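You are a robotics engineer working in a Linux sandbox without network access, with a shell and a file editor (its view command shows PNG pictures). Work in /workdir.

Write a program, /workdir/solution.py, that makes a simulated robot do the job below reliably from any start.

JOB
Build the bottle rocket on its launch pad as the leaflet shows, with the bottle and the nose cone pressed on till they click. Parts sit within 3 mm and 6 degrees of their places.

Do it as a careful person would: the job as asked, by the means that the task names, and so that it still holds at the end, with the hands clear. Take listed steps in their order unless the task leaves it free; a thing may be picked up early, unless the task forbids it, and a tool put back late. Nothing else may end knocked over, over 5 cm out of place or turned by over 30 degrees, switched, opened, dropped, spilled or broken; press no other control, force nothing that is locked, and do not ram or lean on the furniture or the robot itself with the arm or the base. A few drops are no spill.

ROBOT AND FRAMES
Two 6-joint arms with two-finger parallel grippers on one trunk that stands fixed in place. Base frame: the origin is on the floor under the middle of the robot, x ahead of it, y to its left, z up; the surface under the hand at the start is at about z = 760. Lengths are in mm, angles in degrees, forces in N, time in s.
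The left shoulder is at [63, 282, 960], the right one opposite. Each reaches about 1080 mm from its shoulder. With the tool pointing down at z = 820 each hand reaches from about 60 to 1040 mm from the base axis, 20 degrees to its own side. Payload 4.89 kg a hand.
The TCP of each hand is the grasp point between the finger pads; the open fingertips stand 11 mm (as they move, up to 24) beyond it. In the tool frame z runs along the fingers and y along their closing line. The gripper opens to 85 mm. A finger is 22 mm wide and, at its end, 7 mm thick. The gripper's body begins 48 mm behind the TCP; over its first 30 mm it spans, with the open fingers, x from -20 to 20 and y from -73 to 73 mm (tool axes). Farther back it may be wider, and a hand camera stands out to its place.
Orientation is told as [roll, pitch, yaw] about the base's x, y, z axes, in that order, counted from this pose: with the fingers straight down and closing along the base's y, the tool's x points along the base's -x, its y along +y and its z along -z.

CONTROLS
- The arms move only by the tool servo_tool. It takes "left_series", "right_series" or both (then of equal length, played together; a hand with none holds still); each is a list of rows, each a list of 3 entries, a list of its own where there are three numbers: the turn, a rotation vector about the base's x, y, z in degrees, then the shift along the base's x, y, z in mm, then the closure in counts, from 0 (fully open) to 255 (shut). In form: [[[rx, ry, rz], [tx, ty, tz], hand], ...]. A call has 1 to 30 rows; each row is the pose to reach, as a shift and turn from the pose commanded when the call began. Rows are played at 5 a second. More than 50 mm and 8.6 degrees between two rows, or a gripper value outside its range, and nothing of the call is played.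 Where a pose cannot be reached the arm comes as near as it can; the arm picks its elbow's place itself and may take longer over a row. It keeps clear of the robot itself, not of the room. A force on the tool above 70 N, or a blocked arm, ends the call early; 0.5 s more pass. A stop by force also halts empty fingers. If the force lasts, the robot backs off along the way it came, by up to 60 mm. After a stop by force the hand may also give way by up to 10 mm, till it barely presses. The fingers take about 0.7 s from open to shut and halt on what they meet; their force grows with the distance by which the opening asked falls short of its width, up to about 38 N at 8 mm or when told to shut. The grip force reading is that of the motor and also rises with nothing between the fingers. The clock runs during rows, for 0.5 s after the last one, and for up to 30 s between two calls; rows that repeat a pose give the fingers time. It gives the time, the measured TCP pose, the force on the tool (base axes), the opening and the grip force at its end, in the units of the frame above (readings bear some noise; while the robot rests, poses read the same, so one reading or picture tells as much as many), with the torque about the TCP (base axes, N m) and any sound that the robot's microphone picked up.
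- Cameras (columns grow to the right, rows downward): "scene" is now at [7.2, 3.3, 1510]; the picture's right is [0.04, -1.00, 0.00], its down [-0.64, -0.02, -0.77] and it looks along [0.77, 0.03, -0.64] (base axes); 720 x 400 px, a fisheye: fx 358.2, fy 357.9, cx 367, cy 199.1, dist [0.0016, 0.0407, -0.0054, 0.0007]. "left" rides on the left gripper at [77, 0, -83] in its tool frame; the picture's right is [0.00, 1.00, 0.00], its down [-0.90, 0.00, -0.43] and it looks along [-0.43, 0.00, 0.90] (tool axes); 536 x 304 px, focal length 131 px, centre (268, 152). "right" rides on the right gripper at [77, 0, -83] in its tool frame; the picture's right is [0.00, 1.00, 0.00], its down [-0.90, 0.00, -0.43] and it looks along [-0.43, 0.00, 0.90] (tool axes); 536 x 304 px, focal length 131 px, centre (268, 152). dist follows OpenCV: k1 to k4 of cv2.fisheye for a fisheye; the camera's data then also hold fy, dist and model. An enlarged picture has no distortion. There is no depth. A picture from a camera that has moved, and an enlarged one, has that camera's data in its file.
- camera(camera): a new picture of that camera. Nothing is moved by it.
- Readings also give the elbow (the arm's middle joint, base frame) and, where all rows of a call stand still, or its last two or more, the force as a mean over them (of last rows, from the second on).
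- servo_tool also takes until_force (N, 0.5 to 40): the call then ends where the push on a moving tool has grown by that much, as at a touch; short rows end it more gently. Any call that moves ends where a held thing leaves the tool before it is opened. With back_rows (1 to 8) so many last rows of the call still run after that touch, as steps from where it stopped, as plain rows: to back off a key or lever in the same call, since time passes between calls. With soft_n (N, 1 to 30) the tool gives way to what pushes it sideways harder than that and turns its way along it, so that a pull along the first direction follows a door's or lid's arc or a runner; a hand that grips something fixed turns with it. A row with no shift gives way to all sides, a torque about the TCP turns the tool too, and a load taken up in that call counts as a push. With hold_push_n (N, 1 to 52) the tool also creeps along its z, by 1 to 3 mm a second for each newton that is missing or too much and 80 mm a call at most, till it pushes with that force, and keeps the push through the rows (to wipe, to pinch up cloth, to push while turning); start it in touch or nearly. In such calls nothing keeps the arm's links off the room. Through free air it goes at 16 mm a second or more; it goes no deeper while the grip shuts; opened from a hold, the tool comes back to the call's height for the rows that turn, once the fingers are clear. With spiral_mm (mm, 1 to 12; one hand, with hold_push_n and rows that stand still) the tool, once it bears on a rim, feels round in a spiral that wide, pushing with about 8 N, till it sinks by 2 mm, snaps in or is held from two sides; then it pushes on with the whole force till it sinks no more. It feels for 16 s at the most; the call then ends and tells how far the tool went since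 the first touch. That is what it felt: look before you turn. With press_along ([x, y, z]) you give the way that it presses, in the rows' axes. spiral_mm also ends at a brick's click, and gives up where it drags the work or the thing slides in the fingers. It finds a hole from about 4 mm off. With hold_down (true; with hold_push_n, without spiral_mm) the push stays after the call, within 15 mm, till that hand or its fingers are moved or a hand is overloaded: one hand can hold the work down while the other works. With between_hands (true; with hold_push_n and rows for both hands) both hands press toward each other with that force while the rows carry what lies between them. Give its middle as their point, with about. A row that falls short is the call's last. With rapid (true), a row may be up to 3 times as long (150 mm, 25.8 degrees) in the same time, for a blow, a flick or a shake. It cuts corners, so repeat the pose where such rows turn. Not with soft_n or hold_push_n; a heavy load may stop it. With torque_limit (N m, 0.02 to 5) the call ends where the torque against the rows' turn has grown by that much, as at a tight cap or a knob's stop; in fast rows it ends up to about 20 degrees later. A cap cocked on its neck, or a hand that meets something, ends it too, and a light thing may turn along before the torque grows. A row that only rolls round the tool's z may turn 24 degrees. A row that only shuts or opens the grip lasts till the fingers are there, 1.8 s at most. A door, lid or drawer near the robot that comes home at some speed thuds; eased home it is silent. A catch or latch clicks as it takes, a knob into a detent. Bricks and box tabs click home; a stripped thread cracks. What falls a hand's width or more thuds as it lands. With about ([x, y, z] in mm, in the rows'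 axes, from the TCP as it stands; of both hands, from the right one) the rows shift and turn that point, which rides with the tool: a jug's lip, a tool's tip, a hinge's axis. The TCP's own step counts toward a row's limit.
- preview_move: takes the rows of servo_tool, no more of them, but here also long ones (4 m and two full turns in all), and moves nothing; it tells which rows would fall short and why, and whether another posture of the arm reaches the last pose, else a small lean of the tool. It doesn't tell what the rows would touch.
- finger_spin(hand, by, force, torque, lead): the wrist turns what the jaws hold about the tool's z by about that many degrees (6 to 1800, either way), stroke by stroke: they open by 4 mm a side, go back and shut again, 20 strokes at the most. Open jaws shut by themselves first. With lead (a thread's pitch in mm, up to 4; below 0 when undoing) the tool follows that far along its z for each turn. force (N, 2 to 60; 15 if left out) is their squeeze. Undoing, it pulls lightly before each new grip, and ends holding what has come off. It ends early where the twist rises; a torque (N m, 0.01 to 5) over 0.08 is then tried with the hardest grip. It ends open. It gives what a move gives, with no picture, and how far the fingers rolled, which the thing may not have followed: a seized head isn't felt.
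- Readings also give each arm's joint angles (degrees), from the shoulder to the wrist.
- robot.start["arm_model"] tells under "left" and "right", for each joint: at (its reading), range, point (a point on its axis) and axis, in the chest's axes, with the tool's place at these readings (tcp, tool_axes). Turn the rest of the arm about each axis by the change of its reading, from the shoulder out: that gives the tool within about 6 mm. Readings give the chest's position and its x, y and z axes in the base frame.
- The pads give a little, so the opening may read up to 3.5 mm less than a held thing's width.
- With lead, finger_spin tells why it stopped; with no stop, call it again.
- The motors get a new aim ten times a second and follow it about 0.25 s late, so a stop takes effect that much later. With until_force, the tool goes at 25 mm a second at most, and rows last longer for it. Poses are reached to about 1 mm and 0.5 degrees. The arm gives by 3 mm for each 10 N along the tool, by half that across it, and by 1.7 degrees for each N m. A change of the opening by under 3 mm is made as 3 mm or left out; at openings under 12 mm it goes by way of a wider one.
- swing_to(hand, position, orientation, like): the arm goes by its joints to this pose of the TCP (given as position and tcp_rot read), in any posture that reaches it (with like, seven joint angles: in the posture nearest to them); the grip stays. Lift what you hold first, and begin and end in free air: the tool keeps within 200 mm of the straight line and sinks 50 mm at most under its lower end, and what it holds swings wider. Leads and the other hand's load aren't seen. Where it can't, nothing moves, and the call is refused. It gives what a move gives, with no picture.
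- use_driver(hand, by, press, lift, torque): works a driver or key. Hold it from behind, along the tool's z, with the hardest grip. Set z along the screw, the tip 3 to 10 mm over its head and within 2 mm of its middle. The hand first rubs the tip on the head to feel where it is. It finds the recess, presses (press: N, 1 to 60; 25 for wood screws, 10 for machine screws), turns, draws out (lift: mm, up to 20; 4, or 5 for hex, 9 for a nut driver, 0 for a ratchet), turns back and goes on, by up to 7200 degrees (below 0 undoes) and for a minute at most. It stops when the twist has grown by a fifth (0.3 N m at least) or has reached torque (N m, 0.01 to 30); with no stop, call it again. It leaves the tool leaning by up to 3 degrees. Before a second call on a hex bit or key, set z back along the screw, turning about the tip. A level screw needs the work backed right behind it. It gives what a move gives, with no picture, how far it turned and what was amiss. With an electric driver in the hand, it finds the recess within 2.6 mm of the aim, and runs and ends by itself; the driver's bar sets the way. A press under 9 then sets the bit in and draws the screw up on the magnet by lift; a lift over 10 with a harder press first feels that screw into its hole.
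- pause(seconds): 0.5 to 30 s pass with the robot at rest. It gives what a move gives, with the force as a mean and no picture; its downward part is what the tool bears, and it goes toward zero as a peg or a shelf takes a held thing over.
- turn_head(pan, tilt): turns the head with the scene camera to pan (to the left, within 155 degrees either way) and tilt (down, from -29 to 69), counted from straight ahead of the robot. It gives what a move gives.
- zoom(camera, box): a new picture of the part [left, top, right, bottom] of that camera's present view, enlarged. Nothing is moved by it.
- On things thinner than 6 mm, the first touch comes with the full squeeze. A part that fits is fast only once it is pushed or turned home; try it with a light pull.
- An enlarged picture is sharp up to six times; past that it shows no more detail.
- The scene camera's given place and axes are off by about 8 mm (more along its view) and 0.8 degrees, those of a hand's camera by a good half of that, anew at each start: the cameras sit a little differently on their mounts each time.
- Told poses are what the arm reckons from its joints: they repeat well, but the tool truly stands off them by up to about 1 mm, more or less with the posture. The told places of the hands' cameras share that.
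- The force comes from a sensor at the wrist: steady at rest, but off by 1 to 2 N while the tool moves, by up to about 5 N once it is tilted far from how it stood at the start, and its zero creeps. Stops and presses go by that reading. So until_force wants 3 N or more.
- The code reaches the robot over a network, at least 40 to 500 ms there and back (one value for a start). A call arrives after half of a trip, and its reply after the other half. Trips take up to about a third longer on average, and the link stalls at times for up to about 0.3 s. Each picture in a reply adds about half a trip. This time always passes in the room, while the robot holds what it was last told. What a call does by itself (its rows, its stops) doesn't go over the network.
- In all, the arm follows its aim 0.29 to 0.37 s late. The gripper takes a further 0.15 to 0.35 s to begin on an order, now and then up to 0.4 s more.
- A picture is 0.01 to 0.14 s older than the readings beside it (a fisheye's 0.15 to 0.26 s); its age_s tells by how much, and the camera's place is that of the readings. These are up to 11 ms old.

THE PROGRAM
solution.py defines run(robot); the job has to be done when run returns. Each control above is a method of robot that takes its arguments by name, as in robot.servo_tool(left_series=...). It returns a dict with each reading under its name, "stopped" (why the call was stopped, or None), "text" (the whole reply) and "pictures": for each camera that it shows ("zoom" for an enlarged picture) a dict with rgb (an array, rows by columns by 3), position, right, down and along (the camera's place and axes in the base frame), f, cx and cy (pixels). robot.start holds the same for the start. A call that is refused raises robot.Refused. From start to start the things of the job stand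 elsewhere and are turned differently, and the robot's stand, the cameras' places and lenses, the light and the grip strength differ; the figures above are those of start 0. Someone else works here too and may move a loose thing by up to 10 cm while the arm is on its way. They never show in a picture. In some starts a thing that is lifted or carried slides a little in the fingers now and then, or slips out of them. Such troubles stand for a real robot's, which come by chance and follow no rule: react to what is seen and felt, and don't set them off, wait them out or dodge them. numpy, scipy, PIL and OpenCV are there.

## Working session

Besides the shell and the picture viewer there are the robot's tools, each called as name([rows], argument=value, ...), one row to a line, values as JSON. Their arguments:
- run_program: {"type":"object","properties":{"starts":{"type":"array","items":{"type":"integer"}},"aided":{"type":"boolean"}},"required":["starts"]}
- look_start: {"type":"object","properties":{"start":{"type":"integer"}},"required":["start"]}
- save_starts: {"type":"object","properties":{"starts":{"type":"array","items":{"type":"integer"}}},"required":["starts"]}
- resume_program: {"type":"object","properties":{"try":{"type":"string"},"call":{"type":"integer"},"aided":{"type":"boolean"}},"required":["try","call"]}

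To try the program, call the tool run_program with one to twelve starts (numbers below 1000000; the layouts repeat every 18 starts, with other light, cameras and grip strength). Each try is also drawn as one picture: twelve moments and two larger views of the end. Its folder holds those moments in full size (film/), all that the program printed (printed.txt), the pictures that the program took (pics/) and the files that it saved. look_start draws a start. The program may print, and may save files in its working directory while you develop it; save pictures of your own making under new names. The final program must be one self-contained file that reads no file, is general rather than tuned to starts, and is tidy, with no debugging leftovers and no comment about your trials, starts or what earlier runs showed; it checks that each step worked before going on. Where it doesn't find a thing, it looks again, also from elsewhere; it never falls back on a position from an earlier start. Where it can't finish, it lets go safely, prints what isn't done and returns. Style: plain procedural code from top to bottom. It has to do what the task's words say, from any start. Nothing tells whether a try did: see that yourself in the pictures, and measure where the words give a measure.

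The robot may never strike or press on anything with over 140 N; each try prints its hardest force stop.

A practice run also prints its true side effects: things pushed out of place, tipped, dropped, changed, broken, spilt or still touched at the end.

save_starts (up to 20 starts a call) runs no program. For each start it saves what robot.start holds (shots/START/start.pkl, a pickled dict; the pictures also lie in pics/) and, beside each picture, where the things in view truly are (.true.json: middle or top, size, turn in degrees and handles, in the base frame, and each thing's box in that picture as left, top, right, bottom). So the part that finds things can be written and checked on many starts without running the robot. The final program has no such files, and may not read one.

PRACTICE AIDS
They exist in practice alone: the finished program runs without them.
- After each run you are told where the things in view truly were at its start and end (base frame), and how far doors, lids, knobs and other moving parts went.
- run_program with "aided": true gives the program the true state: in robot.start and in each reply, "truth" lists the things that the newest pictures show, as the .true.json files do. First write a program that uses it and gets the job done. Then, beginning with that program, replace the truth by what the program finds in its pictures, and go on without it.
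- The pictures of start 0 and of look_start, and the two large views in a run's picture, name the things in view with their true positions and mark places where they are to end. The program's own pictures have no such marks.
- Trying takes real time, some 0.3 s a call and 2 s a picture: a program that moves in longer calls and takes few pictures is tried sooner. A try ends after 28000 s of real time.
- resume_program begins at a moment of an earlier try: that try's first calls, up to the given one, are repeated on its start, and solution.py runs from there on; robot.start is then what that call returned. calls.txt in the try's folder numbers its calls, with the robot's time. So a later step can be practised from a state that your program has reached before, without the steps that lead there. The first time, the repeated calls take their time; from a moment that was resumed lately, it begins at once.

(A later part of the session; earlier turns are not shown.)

run_program(starts=[0,4], aided=true)

```text
start 0: the program ran to its end; ended at 380 s after 184 calls; force stops 0; side effects: none; picture: runs/012_start0/film.png
truly, at the start (base frame, mm): launch pad middle [871.0, 57.0, 802.0], turned -82.0 degrees; fin collar middle [811.0, 206.0, 791.0], turned 140.0 degrees; rocket fin middle [881.0, 324.0, 800.0], turned 5.0 degrees; rocket fin middle [884.0, 284.0, 800.0], turned 5.0 degrees; rocket fin middle [888.0, 244.0, 800.0], turned 5.0 degrees; rocket fin middle [891.0, 204.0, 800.0], turned 5.0 degrees; rocket bottle middle [839.0, -219.0, 794.0], turned 4.0 degrees; nose cone middle [828.0, -117.0, 805.0], turned -90.0 degrees; short bottle sleeve middle [825.0, 455.0, 804.0], turned -90.0 degrees; rocket first parts board middle [845.0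, 260.0, 770.0], turned -85.0 degrees; tall bottle sleeve middle [825.0, 585.0, 817.0], turned -90.0 degrees; plain bank tube middle [955.0, 460.0, 810.0], turned -90.0 degrees; glue gun switch middle [865.0, -366.0, 846.0], turned to -12.0 degrees (shut -12.0, open 12.0)
truly, at the end (base frame, mm): launch pad middle [871.0, 57.0, 802.0], turned -82.0 degrees; fin collar middle [871.0, 57.0, 812.0], turned 87.0 degrees; rocket fin middle [869.0, 9.0, 824.0], turned -93.0 degrees; rocket fin middle [919.0, 54.0, 824.0], turned -3.0 degrees; rocket fin middle [874.0, 105.0, 824.0], turned 87.0 degrees; rocket fin middle [824.0, 60.0, 824.0], turned 177.0 degrees; rocket bottle middle [871.0, 57.0, 892.0], turned -125.0 degrees; nose cone middle [871.0, 57.0, 979.0], turned -98.0 degrees; glue gun switch middle [865.0, -366.0, 846.0], turned to -12.0 degrees (shut -12.0, open 12.0); short bottle sleeve middle [825.0, 455.0, 804.0], turned -90.0 degrees; hot glue gun middle [865.0, -396.0, 815.0], turned 90.0 degrees; glue gun trigger middle [865.0, -405.0, 804.0], slid to -0.0 (shut 0.0, open 10.0); rocket first parts board middle [845.0, 260.0, 770.0], turned -85.0 degrees; tall bottle sleeve middle [825.0, 585.0, 817.0], turned -90.0 degrees; rocket second parts board middle [860.0, -155.0, 772.0], turned -90.0 degrees
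truly, parts that move: glue gun switch turns from -12 (shut) to 12 (open) degrees: -12 at the start, -12 to -12 on the way, -12 at the end; glue gun trigger slides from 0 (shut) to 10 (open) mm: -0 at the start, -0 to -0 on the way, -0 at the end
.9] w57.2/30  
    held#177 cone [872.   57.4 968.    7.8   0.7] moved[ 0. -0. -0.] share 0.72 err[-0.6  0.6  0.   0. ] tilt0
    see#178 bottle [869.5  56.8 816.7  19.7   1.1] moved[-1.1 -0.   1.3] share 0.76 err[-0.2 -0.  -2.8  0. ] tilt0
  #179 t358.9 r n2  p[872.1, 56.5, 996.3] r[0.3, -25.5, 4.6] F[-0.6, -0.8, -2.1] w57.2/29  
  #180 t363.7 r n19 {'until_force': 5} p[871.1, 56.7, 975.4] r[0.8, -25.0, 4.4] F[-0.4, -0.5, -1.3] w57.2/29  
  #181 t369.2 r n23 {'until_force': 25.0} p[870.8, 57.3, 967.1] r[1.0, -25.8, 4.2] F[-1.9, -1.6, 19.3] w57.2/30  {'heard': 'snap, snap'}
  #182 t372.2 r n5  p[871.2, 57.2, 967.3] r[0.9, -25.7, 4.2] F[-0.6, -0.9, -1.8] w75.2/0  
  #183 t374.8 r n8  p[841.0, 53.9, 1016.3] r[0.4, -25.0, 4.5] F[-0.2, -0.9, -1.9] w75.2/0  
SET_IN right cone -> True
  #184 t379.8 r n20  p[520.3, -330.1, 1000.1] r[0.5, -0.1, -0.1] F[-0.4, 0.2, 0.1] w75.2/0  
                                                                                                                                                                                                                                                                                                                                                                                                                                                                                                                                                                                                                                                                                                                                                                                                                                                                                                                                                                                                                                                                                                                                                                                                                                                                                                                     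                                                                                                                                                                                                                                                                                                                                           END ['cone'] 184

start 4: the program ran to its end; ended at 322 s after 180 calls; force stops 0; side effects: none; picture: runs/012_start4/film.png
truly, at the start (base frame, mm): launch pad middle [790.0, 39.0, 802.0], turned -78.0 degrees; fin collar middle [765.0, 229.0, 791.0], turned -83.0 degrees; rocket fin middle [842.0, 299.0, 800.0], turned 7.0 degrees; rocket fin middle [847.0, 260.0, 800.0], turned 7.0 degrees; rocket fin middle [851.0, 220.0, 800.0], turned 7.0 degrees; rocket fin middle [856.0, 180.0, 800.0], turned 7.0 degrees; rocket bottle middle [853.0, -205.0, 842.0], turned -86.0 degrees; nose cone middle [781.0, -130.0, 805.0], turned -86.0 degrees; short bottle sleeve middle [775.0, 455.0, 804.0], turned -90.0 degrees; rocket first parts board middle [808.0, 235.0, 770.0], turned -83.0 degrees; rocket second parts board middle [816.0, -165.0, 772.0], turned -86.0 degrees; glue gun switch middle [815.0, -366.0, 846.0], turned to -12.0 degrees (shut -12.0, open 12.0); tall bottle sleeve middle [775.0, 585.0, 817.0], turned -90.0 degrees
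truly, at the end (base frame, mm): launch pad middle [791.0, 39.0, 802.0], turned -78.0 degrees; fin collar middle [790.0, 39.0, 812.0], turned -89.0 degrees; rocket fin middle [791.0, -8.0, 824.0], turned -89.0 degrees; rocket fin middle [838.0, 40.0, 824.0], turned 1.0 degrees; rocket fin middle [790.0, 87.0, 824.0], turned 91.0 degrees; rocket fin middle [742.0, 39.0, 824.0], turned -179.0 degrees; rocket bottle middle [790.0, 39.0, 892.0], turned -71.0 degrees; nose cone middle [790.0, 39.0, 979.0], turned -66.0 degrees; glue gun switch middle [815.0, -366.0, 846.0], turned to -12.0 degrees (shut -12.0, open 12.0); hot glue stick middle [815.0, -436.0, 865.0], turned 0.0 degrees; short bottle sleeve middle [775.0, 455.0, 804.0], turned -90.0 degrees; hot glue gun middle [815.0, -396.0, 815.0], turned 90.0 degrees; glue gun trigger middle [815.0, -405.0, 804.0], slid to -0.0 (shut 0.0, open 10.0); rocket first parts board middle [808.0, 235.0, 770.0], turned -83.0 degrees; tall bottle sleeve middle [775.0, 585.0, 817.0], turned -90.0 degrees; rocket second parts board middle [816.0, -165.0, 772.0], turned -86.0 degrees
truly, parts that move: glue gun switch turns from -12 (shut) to 12 (open) degrees: -12 at the start, -12 to -12 on the way, -12 at the end; glue gun trigger slides from 0 (shut) to 10 (open) mm: -0 at the start, -0 to -0 on the way, -0 at the end
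.7/19  
    held#173 cone [791.3  41.2 967.3  34.9   0.9] moved[-0.1 -0.  -0.1] share 0.83 err[-0.1  0.2 -0.7  0. ] tilt1
    see#174 bottle [790.2  40.5 816.2  18.1   0.6] moved[-0.6 -0.8  1.1] share 0.83 err[ 0.9  1.7 -3.3  0. ] tilt0
  #175 t302.4 r n2  p[792.4, 40.4, 996.0] r[-0.1, -24.9, 33.2] F[-0.1, -0.6, -0.2] w56.7/19  
  #176 t307.1 r n20 {'until_force': 5} p[792.4, 41.0, 974.4] r[0.2, -24.4, 33.1] F[-0.2, -0.7, 0.7] w56.7/19  
  #177 t312.4 r n23 {'until_force': 25.0} p[792.3, 41.2, 964.0] r[-0.3, -25.0, 33.2] F[-1.7, -2.3, 19.7] w56.7/19  {'heard': 'snap, snap'}
  #178 t315.6 r n5  p[792.0, 41.1, 964.3] r[-0.3, -25.1, 33.2] F[-0.3, -1.4, 0.1] w74.7/0  
  #179 t318.1 r n9  p[767.4, 25.0, 1015.7] r[0.0, -24.6, 33.1] F[-0.3, -0.8, -0.1] w75.3/0  
SET_IN right cone -> True
  #180 t322.1 r n16  p[520.4, -329.4, 999.8] r[-0.2, 0.1, 0.0] F[0.5, 0.8, -0.1] w75.3/0  
                                                                                                                                                                                                                                                                                                                                                                                                                                                                                                                                                                                                                                                                                                                                                                                                                                                                                                                                                                                                                                                                                                                                                                                                                                                                                                                                                                                                                                                                                                                                                                             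                                                                                   END ['cone'] 180
```

```bash
cd /workdir && wc -l src/*.py && cat src/a_head.py src/b_models.py
```

```text
   62 src/a_head.py
   83 src/b_models.py
  153 src/c_vision.py
  243 src/d_find.py
  159 src/e_arms.py
  125 src/f_look.py
  218 src/g_build.py
 1043 total
"""Build the bottle rocket: collar, two red fins, two yellow fins, bottle, nose cone.

Lengths are in mm, angles in degrees. A pose is a 4 x 4 matrix. Parts are found by
fitting the outlines of their models to the pictures of the hand cameras.
"""
import itertools

import cv2
import numpy as np
from scipy.spatial.distance import cdist
from scipy.spatial.transform import Rotation

X, Y, Z = np.eye(3)


# ---------------------------------------------------------------- poses

def shift(x, y=0.0, z=0.0):
    pose = np.eye(4)
    pose[:3, 3] = x if np.ndim(x) else (x, y, z)
    return pose


def turn(axis, angle=1.0):
    pose = np.eye(4)
    pose[:3, :3] = Rotation.from_rotvec(np.asarray(axis, float) * angle, degrees=True).as_matrix()
    return pose


def inv(pose):
    return np.linalg.inv(pose)


def apply(pose, points):
    return np.asarray(points, float) @ pose[:3, :3].T + pose[:3, 3]


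def rotvec(pose):
    return Rotation.from_matrix(pose[:3, :3]).as_rotvec(degrees=True)


def norm(v):
    return np.linalg.norm(v, axis=-1)


def heading(v):
    return np.degrees(np.arctan2(v[1], v[0]))


def wrap(angle, period=360.0):
    return (angle + period / 2) % period - period / 2


def angle_between(a, b):
    return np.degrees(np.arctan2(norm(np.cross(a, b)), np.dot(a, b)))


def pointing(yaw=0.0, lean=0.0):
    """Tool turned by yaw, its fingers leaning from straight down toward that heading."""
    return turn(Z, yaw) @ turn(Y, 180.0 - lean)


# ---------------------------------------------------------------- the parts and the gripper

def box(xs, ys, zs):
    return np.array(list(itertools.product(xs, ys, zs)), float)


def lathe(*profile):
    """A round convex body from pairs of radius and height."""
    a = np.linspace(0, 2 * np.pi, 48, endpoint=False)
    return np.vstack([np.c_[r * np.cos(a), r * np.sin(a), np.full(len(a), z)] for r, z in profile])


def four_times(pieces):
    return [apply(turn(Z, a), piece) for a in (0, 90, 180, 270) for piece in pieces]


def fingertip(opening):
    """How far the finger pads reach beyond the TCP."""
    return 24.6 - 13.5 * (opening / 85.0) ** 2.5


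def finger_pieces(opening):
    half, tip, pieces = opening / 2 + 0.1, fingertip(opening), []
    corner = [(6.2 + 4.75 * np.cos(a), 4.75 - 4.75 * np.sin(a)) for a in np.linspace(0, np.pi / 2, 5)]
    back = ((3, 6.4), (12, 6.4), (13.55, 11.7), (13.55, 36), (3, 36))
    for side in (1, -1):
        pieces.append(np.array([(e * x, side * (half + y), tip - z) for x, z in corner + [(10.95, 36)]
                                for y in (0, 6.6) for e in (1, -1)]))
        pieces.append(np.array([(x, side * (half + y), tip - z) for y, z in back for x in (6.9, -6.9)]))
    return pieces


TABLE, BOARD = 760.0, 769.0
MOUNT = shift(77, 0, -83) @ turn(Y, -25.5) @ turn(Z, 90)

# Each part's frame has its origin at the foot of the part as it stands in the rocket, z up.
DECK = 28.9
PAD = [lathe((62, 0), (62, DECK - 2.7), (59.3, DECK)), lathe((10, DECK), (10, 83), (8, 85))]
PEG_TOP = [lathe((8.1, 85))]
SLOT = [box((19, 29.33), (s * 5.43, s * 7.88), (43.45,)) for s in (1, -1)] \
    + [box((26.95, 29.33), (s * 3.06, s * 7.88), (43.45,)) for s in (1, -1)] \
    + [box((19, 21), (-7.88, 7.88), (43.45,))]
COLLAR_TOP = [lathe((20.6, 45))] + four_times(SLOT)
BORE = [lathe((13.9, 42.6))]
COLLAR = [lathe((20.6, 0), (20.6, 45))] + four_times([box((19, 29.33), (-7.88, 7.88), (0, 43.45))])
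# A fin's origin is under the middle of its spine; x points to its tip.
FIN = [box((-2.4, 2.4), (-4.8, 4.8), (0, 40.4)),
       np.array([(x, y, z) for x, z in ((1.4, 3), (1.9, 40.4), (16, 62), (49.9, 20.1), (49.9, 0))
                 for y in (-2.4, 2.4)])]
CONE = [lathe((28.55, 0), (28.55, 20), (28.1, 30), (26.3, 40), (23.3, 50), (19.5, 58), (15.3, 64),
              (11.1, 68), (7.3, 70.5), (0, 72))]
LABEL_RADIUS, LABEL_ENDS = 26.4, (60.0, 125.0)
LABEL = [lathe(*[(LABEL_RADIUS, z) for z in LABEL_ENDS])]
BOTTLE = [lathe((14, 0), (14, 25)), lathe((14, 25), (LABEL_RADIUS, 52), (LABEL_RADIUS, 147))]
SHAPES = {"pad": PAD, "collar": COLLAR, "fin": FIN, "bottle": BOTTLE, "cone": CONE}

# For keeping clear, everything is a set of balls: rows of x, y, z and radius.
BALLS = {
    "pad": np.array([(0, 0, z, 11) for z in (45, 60, 75)] + [(0, 0, 0, 40)]
                    + [(*p, 17) for p in lathe((47, 14))[::3]]),
    "collar": np.array([(0, 0, 22, 27)] + [(*p, 10) for p in lathe((21, 9), (21, 22), (21, 36))[::12]]),
    "fin": np.array([(x, 0, z, 6) for x, z in ((1, 5), (1, 20), (1, 36), (9, 46), (16, 56), (26, 43),
                                               (36, 30), (45, 18), (45, 5), (23, 5), (18, 28))]),
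    "bottle": np.array([(0, 0, 10, 14), (0, 0, 25, 16), (0, 0, 42, 21)]
                       + [(0, 0, z, 27) for z in (62, 77, 92, 107, 122)] + [(*p, 10) for p in lathe((16, 138))[::6]]),
    "cone": np.array([(0, 0, 10, 30), (0, 0, 26, 29), (0, 0, 40, 26), (0, 0, 54, 18)]),
}


def gripper_balls(opening):
    half, tip = opening / 2, fingertip(opening)
    side = [(x, half + 3, tip - z, 5) for x in (-6.5, 6.5) for z in (5, 14, 24, 34)]
    side += [(0, half + 8, tip - z, 7.5) for z in (13, 23, 33)]
    side += [(0, half + 13, tip - 44, 13), (0, half + 17, tip - 58, 16), (0, half / 2 + 33, -70, 20),
             (0, 20, -70, 21)]
    body = [(0, 0, -105, 42), (0, 0, -150, 45), (0, 0, -195, 48), (79, 0, -92, 27), (55, 0, -115, 18)]
    return np.array(side + [(x, -y, z, r) for x, y, z, r in side] + body)


def balls_at(pose, balls):
    return np.c_[apply(pose, balls[:, :3]), balls[:, 3]]
```

```bash
cd /workdir && cat src/c_vision.py src/d_find.py
```

```text
# ---------------------------------------------------------------- pictures

def project(view, points):
    q = apply(inv(view["camera"]), points)
    return q[..., :2] / np.maximum(q[..., 2:], 1.0) * view["f"] + view["centre"]


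def on_level(view, pixels, height):
    """Where the rays through these pixels reach that height."""
    q = (np.asarray(pixels, float) - view["centre"]) / view["f"]
    rays = np.concatenate([q, np.ones_like(q[..., :1])], -1) @ view["camera"][:3, :3].T
    eye = view["camera"][:3, 3]
    return eye + rays * (height - eye[2]) / np.minimum(rays[..., 2:], -0.05)


def sample(image, pixels):
    pixels = pixels.astype(np.float32)
    return cv2.remap(image, pixels[..., 0], pixels[..., 1], cv2.INTER_LINEAR,
                     borderMode=cv2.BORDER_REPLICATE)


def tone(view, name):
    """A picture that is high where the named colour is, scaled to the exposure."""
    if name.startswith("not "):
        return -tone(view, name[4:])
    if name not in view:
        r, g, b = cv2.split(cv2.GaussianBlur(view["rgb"].astype(np.float32), (0, 0), 0.7))
        high, low = np.maximum(np.maximum(r, g), b), np.minimum(np.minimum(r, g), b)
        level = float(np.percentile(low, 99.5) if name == "white" else np.percentile(high, 90))
        view[name] = {
            "red": r - g - 1.5 * np.maximum(b - g, 0),
            "yellow": np.minimum(r, 1.6 * g) - b,
            "blue": 2 * (b - np.maximum(r, g)),
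            "pink": np.minimum(r, b) - g,
            "teal": np.minimum(g, 1.2 * b) - r - 2 * np.maximum(b - g, 0),
            "grey": low - high,
            "white": low,
            "bright": high,
        }[name] / max(level, 1.0)
    return view[name]


def hue(view, name):
    """Like tone, but the same in light and shade."""
    return tone(view, name) / (tone(view, "bright") + 0.09)


def hidden_by_fingers(view, points):
    """Which points lie behind the fingers of the camera's own hand."""
    to_tool = inv(view["tool"])
    eye = apply(to_tool, view["camera"][:3, 3])
    rays = apply(to_tool, points) - eye + 1e-9
    hidden = np.zeros(len(rays), bool)
    half, tip = view["opening"] / 2, fingertip(view["opening"])
    for low, high in (((-12, half + 0.5, -90), (12, half + 7, tip + 1)),
                      ((-12, half + 5, -90), (12, half + 14, tip - 7)),
                      ((-20, half + 1, -90), (20, half + 32, tip - 35)),
                      ((-21, 0, -150), (21, 75, -50))):
        for side in (1, -1):
            a, b = ((np.multiply(c, (1, side, 1)) - eye) / rays for c in (low, high))
            enter, leave = np.minimum(a, b).max(1), np.maximum(a, b).min(1)
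            hidden |= (enter < leave) & (enter < 1) & (leave > 0)
    return hidden


def silhouette(view, pieces, pose):
    mask = np.zeros(view["rgb"].shape[:2], np.uint8)
    for piece in pieces:
        hull = cv2.convexHull((project(view, apply(pose, piece)) * 16).astype(np.int32))
        cv2.fillConvexPoly(mask, hull, 1, shift=4)
    return mask


def outline(view, pieces, pose):
    """Points of the model on its outline in this view, with the outward normals in the picture."""
    points, normals = [], []
    for piece in pieces:
        pixels = project(view, apply(pose, piece))
        a = cv2.convexHull(pixels.astype(np.float32), returnPoints=False).ravel()
        b = np.roll(a, -1)
        sides = pixels[b] - pixels[a]
        lengths = norm(sides) + 1e-9
        ends = np.cumsum(lengths)
        marks = np.arange(1.0, ends[-1], max(3.0, ends[-1] / 500))
        k = np.searchsorted(ends, marks)
        part = (1 - (ends[k] - marks) / lengths[k])[:, None]
        points.append(piece[a[k]] * (1 - part) + piece[b[k]] * part)
        normals.append(sides[k, ::-1] * (1, -1) / lengths[k, None])
    points, normals = np.vstack(points), np.vstack(normals)
    pixels = project(view, apply(pose, points))
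    size = np.array(view["rgb"].shape[1::-1])
    keep = ((pixels > 3) & (pixels < size - 4)).all(1)
    if keep.any():
        keep &= sample(silhouette(view, pieces, pose), (pixels + 2.5 * normals)[None])[0] == 0
    return points[keep], normals[keep]


def find_edges(image, pixels, normals, reach):
    """For each pixel: how far along its normal the picture falls most steeply, and by how much."""
    steps = np.arange(-reach - 3, reach + 3.01, 0.5)
    profile = sample(image, pixels[:, None] + normals[:, None] * steps[:, None])
    fall = profile[:, :-4] - profile[:, 4:]
    steps = steps[2:-2]
    k = (fall * np.exp(-0.5 * (steps / (reach + 1)) ** 2))[:, 4:-4].argmax(1) + 4
    rows, near = np.arange(len(k))[:, None], k[:, None] + np.arange(-4, 5)
    peak = np.maximum(fall[rows, near] - 0.5 * fall[rows, k[:, None]], 0) + 1e-9
    drop = profile[rows, k[:, None] - 3] - profile[rows, k[:, None] + 7]
    return (peak * steps[near]).sum(1) / peak.sum(1), drop[:, 0]


def fit(views, layers, pose, spread, reach=4.0, above=-np.inf, fingers_hide=True):
    """Move a model till its outlines lie on the edges in the views.

    layers are pairs of convex pieces and their colour. spread tells how far the pose may be
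    off along and about its own axes; reach is how far edges are sought at first; only the
    outlines above that height count. Returns the pose and the share of them that found an edge.
    """
    start, spread = pose, np.asarray(spread, float)
    for reach in np.maximum(reach * np.array([1, 1, 0.6, 0.35, 0.2, 0.1, 0.1]), 0.5):
        rows, gaps, scales, strong = [], [], [], []
        for view, (pieces, colour) in itertools.product(views, layers):
            points, normals = outline(view, pieces, pose)
            seen = apply(pose, points)[:, 2] > above
            if fingers_hide:
                seen &= ~hidden_by_fingers(view, apply(pose, points))
            if "covered" in view and len(points):
                seen &= sample(view["covered"], project(view, apply(pose, points))[None])[0] == 0
            points, normals = points[seen], normals[seen]
            if len(points) < 5:
                continue
            pixels = project(view, apply(pose, points))
            per_mm = view["f"] / max(np.median(apply(inv(view["camera"]) @ pose, points)[:, 2]), 30)
            width = max(2.0, np.round(reach * per_mm))
            gap, drop = find_edges(tone(view, colour), pixels, normals, width)
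            nudges = [shift(a * 0.01) for a in (X, Y, Z)] + [turn(a, 0.01) for a in (X, Y, Z)]
            rows.append(np.stack([((project(view, apply(pose @ n, points)) - pixels) * normals).sum(1)
                                  for n in nudges], 1) / 0.01)
            gaps.append(gap)
            scales.append(np.full(len(gap), max(0.7, width / 3)))
            strong.append(drop > 0.07)
        if not rows:
            return start, 0.0
        rows, gaps, scales, strong = map(np.concatenate, (rows, gaps, scales, strong))
        moved = inv(start) @ pose
        moved, step = np.r_[moved[:3, 3], rotvec(moved)], np.zeros(6)
        for _ in range(6):
            weight = strong / (1 + ((gaps - rows @ step) / scales) ** 2) / (2 * scales) ** 2 * min(1, 60 / len(gaps))
            step = np.linalg.solve((rows.T * weight) @ rows + np.diag(spread ** -2),
                                   (rows.T * weight) @ gaps - moved / spread ** 2)
        pose = pose @ shift(step[:3]) @ turn(step[3:])
    return pose, float(np.mean(strong & (abs(gaps - rows @ step) < 1.5)))


# ---------------------------------------------------------------- finding things in a picture

SCENE = {}      # "mat": front x, right y, left y; "leaflet": foot x, right y, left y
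STANDING = (5, 5, 0.3, 0.05, 0.05, 8)


def kind_of(name):
    return "fin" if "fin" in name else name


def colour_of(name):
    return {"cone": "red", "bottle": "blue", "collar": "white", "pad": "grey"}.get(name, name.split()[0])


def layers_of(name, view, pose):
    kind = kind_of(name)
    if kind == "bottle":
        height = apply(inv(pose), view["camera"][:3, 3])[2]
        rims = [z for z, way in zip(LABEL_ENDS, (-1, 1)) if (height - z) * way > 8]
        return [(LABEL, "blue")] + [([lathe((LABEL_RADIUS, z))], "not blue") for z in rims]
    if kind == "pad":
        return [(PAD, "grey"), (PEG_TOP, "white")]
    if kind == "collar":
        return [(COLLAR_TOP, "white"), (COLLAR, "white"), (BORE, "not white")]
    return [(SHAPES[kind], colour_of(name))]


def measure(view, name, pose, spread, reach=4.0, about=np.eye(4), above=-np.inf):
    """Fit the part from a pose near the true one. The spread counts in the part's frame moved by about."""
    layers = [([apply(inv(about), piece) for piece in pieces], colour)
              for pieces, colour in layers_of(name, view, pose)]
    pose, share = fit([view], layers, pose @ about, spread, reach, above)
    return pose @ inv(about), share


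def measure_resting(view, name, pose, reach=4.0):
    """Fit a part that rests on the table or on a board, where a holder hides a fin's foot."""
    if pose[2, 2] < 0.9:
        return measure(view, name, pose, (4, 4, 4, 6, 6, 0.01), reach, shift(0, 0, np.mean(LABEL_ENDS)))
    return measure(view, name, pose, STANDING, reach, above=BOARD + 13 if "fin" in name else -np.inf)


def behind_leaflet(points):
    """How far the points lie behind the plane of the leaflet, which leans back by 30 degrees."""
    return (np.asarray(points) - (SCENE["leaflet"][0], 0, TABLE)) @ (0.866, 0, -0.5)


def in_work_area(view, points):
    """Whether a part seen at these points could be a real one and not a drawing on the leaflet."""
    x, y = points[..., 0], points[..., 1]
    front, right, left = SCENE["mat"]
    eye, depth = view["camera"][:3, 3], behind_leaflet(points)
    crossing = y + (eye[1] - y) * depth / np.maximum(depth - behind_leaflet(eye), 1)
    drawn = (depth > 0) & (crossing > SCENE["leaflet"][1] - 10) & (crossing < SCENE["leaflet"][2] + 10)
    return (x > front - 300) & (x < front + 330) & (y > right - 60) & (y < left + 20) & ~drawn


def plan_view(view, height):
    """A 1 mm grid over the work area at that height, its pixels, and where the view covers it."""
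    front, right, left = SCENE["mat"]
    xs, ys = np.arange(front - 300, front + 400), np.arange(right - 150, left + 150)
    grid = np.stack(np.broadcast_arrays(xs[:, None], ys, height), -1)
    pixels = project(view, grid)
    return grid, pixels, ((pixels > 0) & (pixels < np.array(view["rgb"].shape[1::-1]) - 1)).all(-1)


def ring_mean(image, inner, outer):
    r = np.hypot(*np.mgrid[-outer:outer + 1, -outer:outer + 1])
    kernel = ((r >= inner) & (r <= outer)).astype(np.float32)
    return cv2.filter2D(image, -1, kernel / kernel.sum())


def peaks(score, grid, least, count=3):
    score, found = score.copy(), []
    while len(found) < count and score.max() > least:
        i, j = np.unravel_index(score.argmax(), score.shape)
        found.append((float(score[i, j]), grid[i, j]))
        score[max(i - 40, 0):i + 40, max(j - 40, 0):j + 40] = 0
    return found


def find_mat(views):
    points = []
    for view in views:
        pink = cv2.erode((hue(view, "pink") > 0.15).astype(np.uint8), np.ones((3, 3)))
        points.append(on_level(view, np.argwhere(pink)[:, ::-1], TABLE))
    points = np.vstack(points)
    points = points[norm(points[:, :2]) < 1400]
    if len(points) < 300:
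        return None
    front = np.percentile(points[:, 0], 1)
    return (front, *np.percentile(points[points[:, 0] < front + 200, 1], (0.5, 99.5)))


def find_leaflet(views):
    """The foot of the leaflet: the longest straight edge of paper on the mat."""
    paper = mat = False
    front, right, left = SCENE["mat"]
    for view in views:
        grid, pixels, covered = plan_view(view, TABLE)
        covered &= (grid[..., 0] > front + 100) & (grid[..., 1] > right) & (grid[..., 1] < left)
        paper |= covered & (sample(hue(view, "grey"), pixels) > -0.26) & (sample(tone(view, "white"), pixels) > 0.45)
        mat |= covered & (sample(hue(view, "pink"), pixels) > 0.15)
    edge = paper[6:] & ~paper[:-6]
    length = np.convolve(edge.sum(1), np.ones(5) / 5, "same")
    if length.max() < 120:
        return None
    row = length.argmax() + 3
    ys, middle = grid[0, mat[row + 8], 1], np.median(grid[0, edge[row - 3], 1])
    return grid[row, 0, 0], max(ys[ys < middle], default=right), min(ys[ys > middle], default=left)


def find_clutter(view):
    """Balls over the glue gun, which stands just beside the mat."""
    teal = cv2.erode((hue(view, "teal") > 0.25).astype(np.uint8), np.ones((3, 3)))
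    points = on_level(view, np.argwhere(teal)[:, ::-1], TABLE + 70)
    points = points[(points[:, 0] < SCENE["mat"][0] + 330)]
    cells = np.unique(np.round(points / 15), axis=0) * 15
    return np.c_[cells, np.full(len(cells), 38.0)]


def spot_pad(view):
    grid, pixels, covered = plan_view(view, TABLE + DECK - 2)
    white = sample(tone(view, "white"), pixels)
    grey = ((sample(hue(view, "grey"), pixels) > -0.22) & (white > 0.25) & (white < 0.82) & covered).astype(np.float32)
    score = (ring_mean(grey, 0, 58) - ring_mean(grey, 66, 78)) * in_work_area(view, grid)
    return [(s, shift(p[0], p[1], TABLE)) for s, p in peaks(score, grid, 0.35)]


def spot_collar(view):
    found = []
    for level in (BOARD, TABLE):
        grid, pixels, covered = plan_view(view, level + 45)
        white = sample(tone(view, "white"), pixels) * covered
        around = np.maximum(ring_mean(white, 0, 11), ring_mean(white, 23, 34))
        score = (ring_mean(white, 16, 19) - around) * in_work_area(view, grid)
        score *= ring_mean(covered.astype(np.float32), 0, 30) > 0.98
        for s, p in peaks(score, grid, 0.12):
            poses = [shift(p[0], p[1], level) @ turn(Z, a) for a in range(-45, 45, 5)]
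            lit = [tone(view, "white")[silhouette(view, COLLAR_TOP, q) > 0].mean() for q in poses]
            found.append((s, poses[np.argmax(lit)]))
    return found


def resting_poses(kind):
    """How a part may stand or lie, with its middle over the origin."""
    if kind == "cone":
        return [shift(0, 0, BOARD), shift(0, 0, TABLE)]
    if kind == "fin":
        return [turn(Z, a) @ shift(-20, 0, BOARD) for a in range(0, 360, 10)]
    lying = shift(0, 0, BOARD + 24) @ turn(Y, 92) @ shift(0, 0, -np.mean(LABEL_ENDS))
    return [shift(0, 0, BOARD)] + [turn(Z, a) @ lying for a in range(0, 180, 10)]


def coloured_area(view, name, pose):
    """The pixels that show the part's colour if it is at that pose."""
    masks = [silhouette(view, pieces, pose) for pieces, _ in layers_of(name, view, pose)]
    return masks[0] & (sum(masks[1:]) == 0)


def colour_mask(view, name):
    colour = colour_of(name)
    mask = hue(view, colour) > {"red": 0.42, "yellow": 0.55, "blue": 0.4}[colour]
    return (mask & (hue(view, "red") < 0.42) if colour == "yellow" else mask).astype(np.uint8)


def centroid(mask):
    moments = cv2.moments(mask, True)
    return np.array([moments["m10"], moments["m01"]]) / max(moments["m00"], 1)


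def spot_coloured(view, name):
    """Match each patch of the part's colour with the part's silhouettes."""
    kind, mask, found = kind_of(name), colour_mask(view, name), []
    least, most = {"fin": (150, 6000), "cone": (1500, 15000), "bottle": (500, 15000)}[kind]
    for contour in cv2.findContours(mask, cv2.RETR_EXTERNAL, cv2.CHAIN_APPROX_SIMPLE)[0]:
        if cv2.contourArea(contour) < 20:
            continue
        patch = cv2.drawContours(np.zeros_like(mask), [contour], 0, 1, -1)
        middle = centroid(patch)
        depth = apply(inv(view["camera"]), on_level(view, middle, TABLE + 40))[2]
        if not least < patch.sum() * (depth / view["f"]) ** 2 < most:
            continue
        matches = []
        for rest in resting_poses(kind):
            centre = middle_of(name, rest)
            seen_at = on_level(view, middle, centre[2])
            if in_work_area(view, seen_at):
                pose = shift(seen_at - centre) @ rest
                pose = shift(seen_at - on_level(view, centroid(coloured_area(view, name, pose)), centre[2])) @ pose
                model = coloured_area(view, name, pose)
                matches.append((np.count_nonzero(model & patch) / np.count_nonzero(model | patch), pose))
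        found += [m for m in sorted(matches, key=lambda m: -m[0])[:3] if m[0] > 0.45]
    return found


def spot(view, name):
    """Rough poses at which the part may be, the likeliest first."""
    found = spot_pad(view) if name == "pad" else spot_collar(view) if name == "collar" else spot_coloured(view, name)
    return [pose for _, pose in sorted(found, key=lambda f: -f[0])]


def stars_point_up(view, pose):
    """From -1 to 1: whether the stars on the label point along z, as they do toward the bottle's base."""
    eye = apply(inv(pose), view["camera"][:3, 3])
    arcs, zs = np.meshgrid(np.arange(-30, 30, 0.4), np.arange(LABEL_ENDS[0] + 1, LABEL_ENDS[1] - 1, 0.4))
    a = np.arctan2(eye[1], eye[0]) + arcs / LABEL_RADIUS
    skin = np.stack([LABEL_RADIUS * np.cos(a), LABEL_RADIUS * np.sin(a), zs], -1)
    blue = sample(hue(view, "blue"), project(view, apply(pose, skin)))
    count, labels, stats, _ = cv2.connectedComponentsWithStats((blue < 0.5 * np.median(blue)).astype(np.uint8))
    rim = set(np.r_[labels[0], labels[-1], labels[:, 0], labels[:, -1]])
    votes = []
    for k in set(range(1, count)) - rim:
        if 150 < stats[k, cv2.CC_STAT_AREA] < 900:
            star = (zs + 1j * arcs)[labels == k]
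            star -= star.mean()
            votes.append((star ** 5).sum().real / (abs(star) ** 5).sum())
    return float(np.mean(votes)) if len(votes) >= 2 else 0.0


def recognise(view, name):
    """Exact poses of the parts of that name in a close view, the best fitting first."""
    found = []
    for pose in spot(view, name)[:9]:
        pose, share = measure_resting(view, name, pose, 6)
        pose, share = measure_resting(view, name, pose, 2)
        if name == "bottle" and pose[2, 2] < 0.9:
            up = stars_point_up(view, pose)
            pose = pose if up > 0 else pose @ shift(0, 0, sum(LABEL_ENDS)) @ turn(X, 180)
            share *= abs(up) > 0.15
        found.append((share, pose))
    best = []
    for share, pose in sorted(found, key=lambda f: -f[0]):
        if share > 0.5 and all(norm(middle_of(name, pose) - middle_of(name, q)) > 25 for q in best):
            best.append(pose)
    return best


def middle_of(name, pose):
    return apply(pose, {"pad": (0, 0, 35), "collar": (0, 0, 28), "fin": (18, 0, 28), "bottle": (0, 0, 92),
                        "cone": (0, 0, 34)}[kind_of(name)])
```

```bash
cd /workdir && cat src/e_arms.py src/f_look.py
```

```text
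# ---------------------------------------------------------------- moving the arms

SIDE = {"left": 1, "right": -1}
READINGS = {}
CLOSURE = {"left": 0, "right": 0}
LOOSE = {}      # name: poses of the parts that are still to be taken
BUILT = {}      # name: pose of the pad and of each part on it
HELD = {}       # hand: name of the part and its pose in the tool frame
CLUTTER = []    # balls over other things


def call(robot, control, **arguments):
    reply = getattr(robot, control)(**arguments)
    READINGS.update(reply)
    return reply


def tool_pose(hand):
    pose = shift(READINGS[hand + "_position"])
    pose[:3, :3] = Rotation.from_euler("xyz", READINGS[hand + "_tcp_rot"], degrees=True).as_matrix()
    return pose @ pointing()


def opening_of(hand):
    return READINGS[hand + "_grip_width"]


def raised(pose, height):
    return shift(0, 0, height) @ pose


def arm_at(hand, pose):
    """For a tool pose: the reach that is left over, the last joint's angle, and balls round the wrist."""
    side, axis = SIDE[hand], pose[:3, 2]
    base = np.array([60, 420 * side, 960.0])
    wrist = pose[:3, 3] - 242 * axis - base
    swing = np.arctan2(wrist[1], wrist[0]) + side * np.arcsin(134 / max(norm(wrist[:2]), 134))
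    across = np.array([-np.sin(swing), np.cos(swing), 0])
    link = np.cross(axis, across)
    knuckle = wrist - 100 * link / max(norm(link), 0.01)
    forearm = knuckle - across * (knuckle @ across)
    roll = -side * np.degrees(np.arctan2(link @ pose[:3, 1], -link @ pose[:3, 0]))
    spare = min(817.2 - norm(forearm), norm(forearm) - 280, 5 * (175 - abs(roll)), 200 * (norm(link) - 0.4))
    return spare, roll, np.c_[base + [wrist, knuckle, forearm], (60, 65, 65)]


def obstacles(without=None):
    """Balls over everything that stands on the table, but for the part at that pose."""
    parts = [(name, pose) for name in LOOSE for pose in LOOSE[name]] + list(BUILT.items())
    return np.vstack([np.zeros((0, 4))] + CLUTTER
                     + [balls_at(pose, BALLS[kind_of(name)]) for name, pose in parts if pose is not without])


def hand_balls(hand):
    balls = gripper_balls(opening_of(hand))
    if hand in HELD:
        name, held = HELD[hand]
        balls = np.vstack([balls, balls_at(held, BALLS[kind_of(name)])])
    return balls


def room(hand, pose, balls, others):
    """The reach that is left over at a tool pose, and the least gap between the arm and the room."""
    spare, _, wrist = arm_at(hand, pose)
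    balls = np.vstack([balls_at(pose, balls), wrist])
    points, radii = balls[:, :3], balls[:, 3]
    gaps = [points[:, 2] - radii - TABLE]
    if "leaflet" in SCENE:
        _, right, left = SCENE["leaflet"]
        outside = np.c_[-behind_leaflet(points), right - points[:, 1], points[:, 1] - left, points[:, 2] - TABLE - 270]
        gaps.append(norm(np.maximum(outside, 0)) + np.minimum(outside.max(1), 0) - radii)
    if len(others):
        gaps.append((cdist(points, others[:, :3]) - others[:, 3]).min(1) - radii)
    return spare, np.concatenate(gaps).min()


def between(hand, a, b, step=30.0):
    """Poses along the straight way from a to b, turning so that the last joint stays in its range."""
    axis = np.cross(a[:3, 2], b[:3, 2])
    swing = axis / max(norm(axis), 1e-9) * angle_between(a[:3, 2], b[:3, 2])
    shortest = heading((inv(turn(swing) @ a) @ b)[:3, 0])
    for twist in (shortest, shortest - np.copysign(360, shortest)):
        count = int(np.ceil(max(norm(b[:3, 3] - a[:3, 3]) / step, np.hypot(norm(swing), twist) / 7, 1)))
        poses = []
        for part in np.arange(1, count + 1) / count:
            poses.append(turn(swing, part) @ a @ turn(Z, twist * part))
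            poses[-1][:3, 3] = a[:3, 3] + (b[:3, 3] - a[:3, 3]) * part
        if abs(np.diff([arm_at(hand, pose)[1] for pose in [a] + poses])).max() < 180:
            break
    return poses


def play(robot, hand, poses, **options):
    """Take the tool through the poses and let it settle. Returns why it stopped early, or None."""
    poses, stopped = list(poses) + poses[-1:], None
    while poses and not stopped:
        here = tool_pose(hand)
        count = next((k for k, pose in enumerate(poses[:30]) if k and norm(rotvec(pose @ inv(here))) > 165), 30)
        rows = [[rotvec(pose @ inv(here)).tolist(), (pose[:3, 3] - here[:3, 3]).tolist(), CLOSURE[hand]]
                for pose in poses[:count]]
        stopped = call(robot, "servo_tool", **{hand + "_series": rows}, **options)["stopped"]
        poses = poses[count:]
    return stopped


def move(robot, hand, goal, step=30.0, **options):
    return play(robot, hand, between(hand, tool_pose(hand), goal, step), **options)


def set_opening(robot, hand, opening):
    closure = int(np.clip((85.3 - opening) / 0.3345, 0, 255))
    if closure != CLOSURE[hand]:
        CLOSURE[hand] = closure
        play(robot, hand, [tool_pose(hand)] * 4)


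def overhead(hand, pose, height):
    """The pose raised to that height and drawn in till the arm reaches it."""
    pose = raised(pose, max(height - pose[2, 3], 0))
    inward = np.array([60 - pose[0, 3], 420 * SIDE[hand] - pose[1, 3], 0])
    poses = [shift(inward / norm(inward) * distance) @ pose for distance in range(0, 200, 10)]
    return next((p for p in poses if arm_at(hand, p)[0] > 20), pose)


def travel(robot, hand, goal):
    """Go to the goal by the lowest way that keeps clear. Returns why it stopped early, or None."""
    start, balls, others = tool_pose(hand), hand_balls(hand), obstacles()
    ends = [room(hand, pose, balls, others)[1] for pose in (start, goal)]
    routes = [[]]
    for height, back in itertools.product((0, 30, 70, 120, 180), (0, 70, 160)):
        top = max(start[2, 3], goal[2, 3]) + height
        first, last = (overhead(hand, shift(-back) @ pose, top) for pose in (start, goal))
        routes += [[first], [last], [first, last]]
        if back:
            routes.append([overhead(hand, start, top), first, last, overhead(hand, goal, top)])
    routes.sort(key=lambda route: norm(np.diff([p[:3, 3] for p in [start, *route, goal]], axis=0)).sum())
    best, best_slack = None, -np.inf
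    for route in routes:
        legs = list(zip([start] + route, route + [goal]))
        slack = 0.0
        for pose in (pose for a, b in legs for pose in between(hand, a, b, 12)):
            spare, gap = room(hand, pose, balls, others)
            wanted = min(20, *(end - 2 + 0.2 * norm(pose[:3, 3] - p[:3, 3]) for end, p in zip(ends, (start, goal))))
            slack = min(slack, spare, gap - wanted)
            if slack <= best_slack:
                break
        if slack > best_slack:
            best, best_slack = legs, slack
        if slack == 0:
            break
    if best_slack < -18:
        return "no clear way"
    return play(robot, hand, [pose for a, b in best for pose in between(hand, a, b)])


def park(robot, hand):
    return travel(robot, hand, shift(520, 330 * SIDE[hand], 1000) @ pointing())


# ---------------------------------------------------------------- looking

MOUNTS = {"left": MOUNT, "right": MOUNT}


def view_of(hand, picture):
    tool = shift(READINGS[hand + "_position"])
    axes = np.c_[picture["right"], picture["down"], picture["along"]]
    tool[:3, :3] = Rotation.from_matrix(axes).as_matrix() @ MOUNT[:3, :3].T
    return {"rgb": picture["rgb"], "f": picture["f"], "centre": np.array([picture["cx"], picture["cy"]]) - 0.5,
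            "tool": tool, "camera": tool @ MOUNTS[hand], "opening": opening_of(hand)}


def look(robot, hand, point, span):
    """An enlarged picture about the point, which shows that many mm of its surroundings."""
    whole = view_of(hand, robot.start["pictures"][hand])
    whole["camera"] = tool_pose(hand) @ MOUNTS[hand]
    size = np.array(whole["rgb"].shape[1::-1], float)
    depth = apply(inv(whole["camera"]), point)[2]
    half = size / 2 / np.clip(size[1] * depth / whole["f"] / span, 1, 6)
    middle = np.clip(project(whole, point), half, size - half)
    box = np.r_[np.maximum(middle - half, 0), np.minimum(middle + half, size)]
    return view_of(hand, call(robot, "zoom", camera=hand, box=box.tolist())["pictures"]["zoom"])


def calibrate(robot, hand):
    """Find how the camera sits on its mount from a picture of the open fingers."""
    view = look(robot, hand, apply(tool_pose(hand), (5, 0, 0)), 77)
    fingers = [apply(inv(MOUNT), piece) for piece in finger_pieces(view["opening"])]
    fitted, share = fit([view], [(fingers, "not bright")], view["camera"], (3, 3, 5, 0.35, 0.35, 0.35), 8, fingers_hide=False)
    if share > 0.6:
        MOUNTS[hand] = MOUNT @ inv(fitted) @ view["camera"]
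    return share > 0.6


def go_to_see(robot, hand, point, distance, yaw=0.0, tilt=20.0):
    """Bring the camera that far from the point, looking as nearly as it can along that yaw and tilt."""
    balls, others, options = hand_balls(hand), obstacles(), []
    for turned, tilted, off_axis, farther in itertools.product(
            (0, -25, 25, -50, 50), (0, -12, 12, 24, 36), (5, 15, 25), (0, 40, 90)):
        sight = pointing(yaw + turned, tilt + tilted)[:3, 2]
        pose = pointing(yaw + turned, tilt + tilted - off_axis)
        pose[:3, 3] = point - sight * (distance + farther) - apply(pose, MOUNT[:3, 3])
        options.append((abs(turned) / 2 + abs(tilted) + off_axis / 3 + farther / 4, pose))
    for _, pose in sorted(options, key=lambda option: option[0]):
        spare, gap = room(hand, pose, balls, others)
        if spare > 15 and gap > 25 and not travel(robot, hand, pose):
            return True
    return False


def survey(robot, hand, across, yaw=0.0):
    """A wide view of the mat, at that share of its width from the right."""
    front, right, left = SCENE["mat"]
    point = np.array([front + 85, right + across * (left - right), BOARD])
    go_to_see(robot, hand, point, 350, yaw, 20)
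    return look(robot, hand, point, 500)


def is_built_in(name, pose):
    return any(kind_of(name) == kind_of(other) and norm(middle_of(name, pose) - middle_of(name, place)) < 12
               for other, place in BUILT.items() if other != "pad")


def scan(robot, hand, wide, names):
    """Enlarge what looks like these parts in the wide view, and note where they are."""
    close_views = []
    for name in names:
        found = []
        for rough in spot(wide, name):
            middle = middle_of(name, rough)
            if len(found) >= (2 if "fin" in name else 1):
                break
            if is_built_in(name, rough) or any(norm(middle - middle_of(name, pose)) < 30 for pose in found):
                continue
            view = next((v for point, v in close_views if norm(point - middle) < 45), None)
            if view is None:
                view = look(robot, hand, middle, 150 if "fin" in name else 170)
                close_views.append((middle, view))
            for pose in recognise(view, name):
                if not is_built_in(name, pose) and all(norm(middle_of(name, pose) - middle_of(name, q)) > 25 for q in found):
                    found.append(pose)
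        if found:
            LOOSE[name] = found[:(2 if "fin" in name else 1)]


def search(robot, hand, name):
    """Look for the loose parts of that name, from one place after another."""
    LOOSE.pop(name, None)
    near = 0.5 + 0.24 * SIDE[hand]
    for across, yaw in ((near, 0), (0.5, -25 * SIDE[hand]), (near + 0.15 * SIDE[hand], 25 * SIDE[hand])):
        scan(robot, hand, survey(robot, hand, across, yaw), [name])
        if name in LOOSE:
            return True
    return False


def get_bearings(robot):
    """Calibrate the hand cameras, then find the mat, the leaflet and the parts."""
    views = []
    for hand in SIDE:
        park(robot, hand)
        set_opening(robot, hand, 85)
        if not (calibrate(robot, hand) or calibrate(robot, hand)):
            print(f"The {hand} camera could not be calibrated.")
        views.append(look(robot, hand, apply(tool_pose(hand), (0, 0, 100)), 1000))
    SCENE["mat"] = find_mat(views)
    if SCENE["mat"] is None:
        return False
    views = {}
    for hand in ("right", "left"):
        views[hand] = survey(robot, hand, 0.5 + 0.24 * SIDE[hand])
        CLUTTER.append(find_clutter(views[hand]))
    SCENE["leaflet"] = find_leaflet(views.values())
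    if SCENE["leaflet"] is None:
        return False
    scan(robot, "left", views["left"], ["pad", "collar", "red fin", "yellow fin"])
    scan(robot, "right", views["right"], ["bottle", "cone"])
    park(robot, "right")
    if "pad" not in LOOSE and not search(robot, "left", "pad"):
        return False
    BUILT["pad"] = LOOSE.pop("pad")[0]
    return True
```

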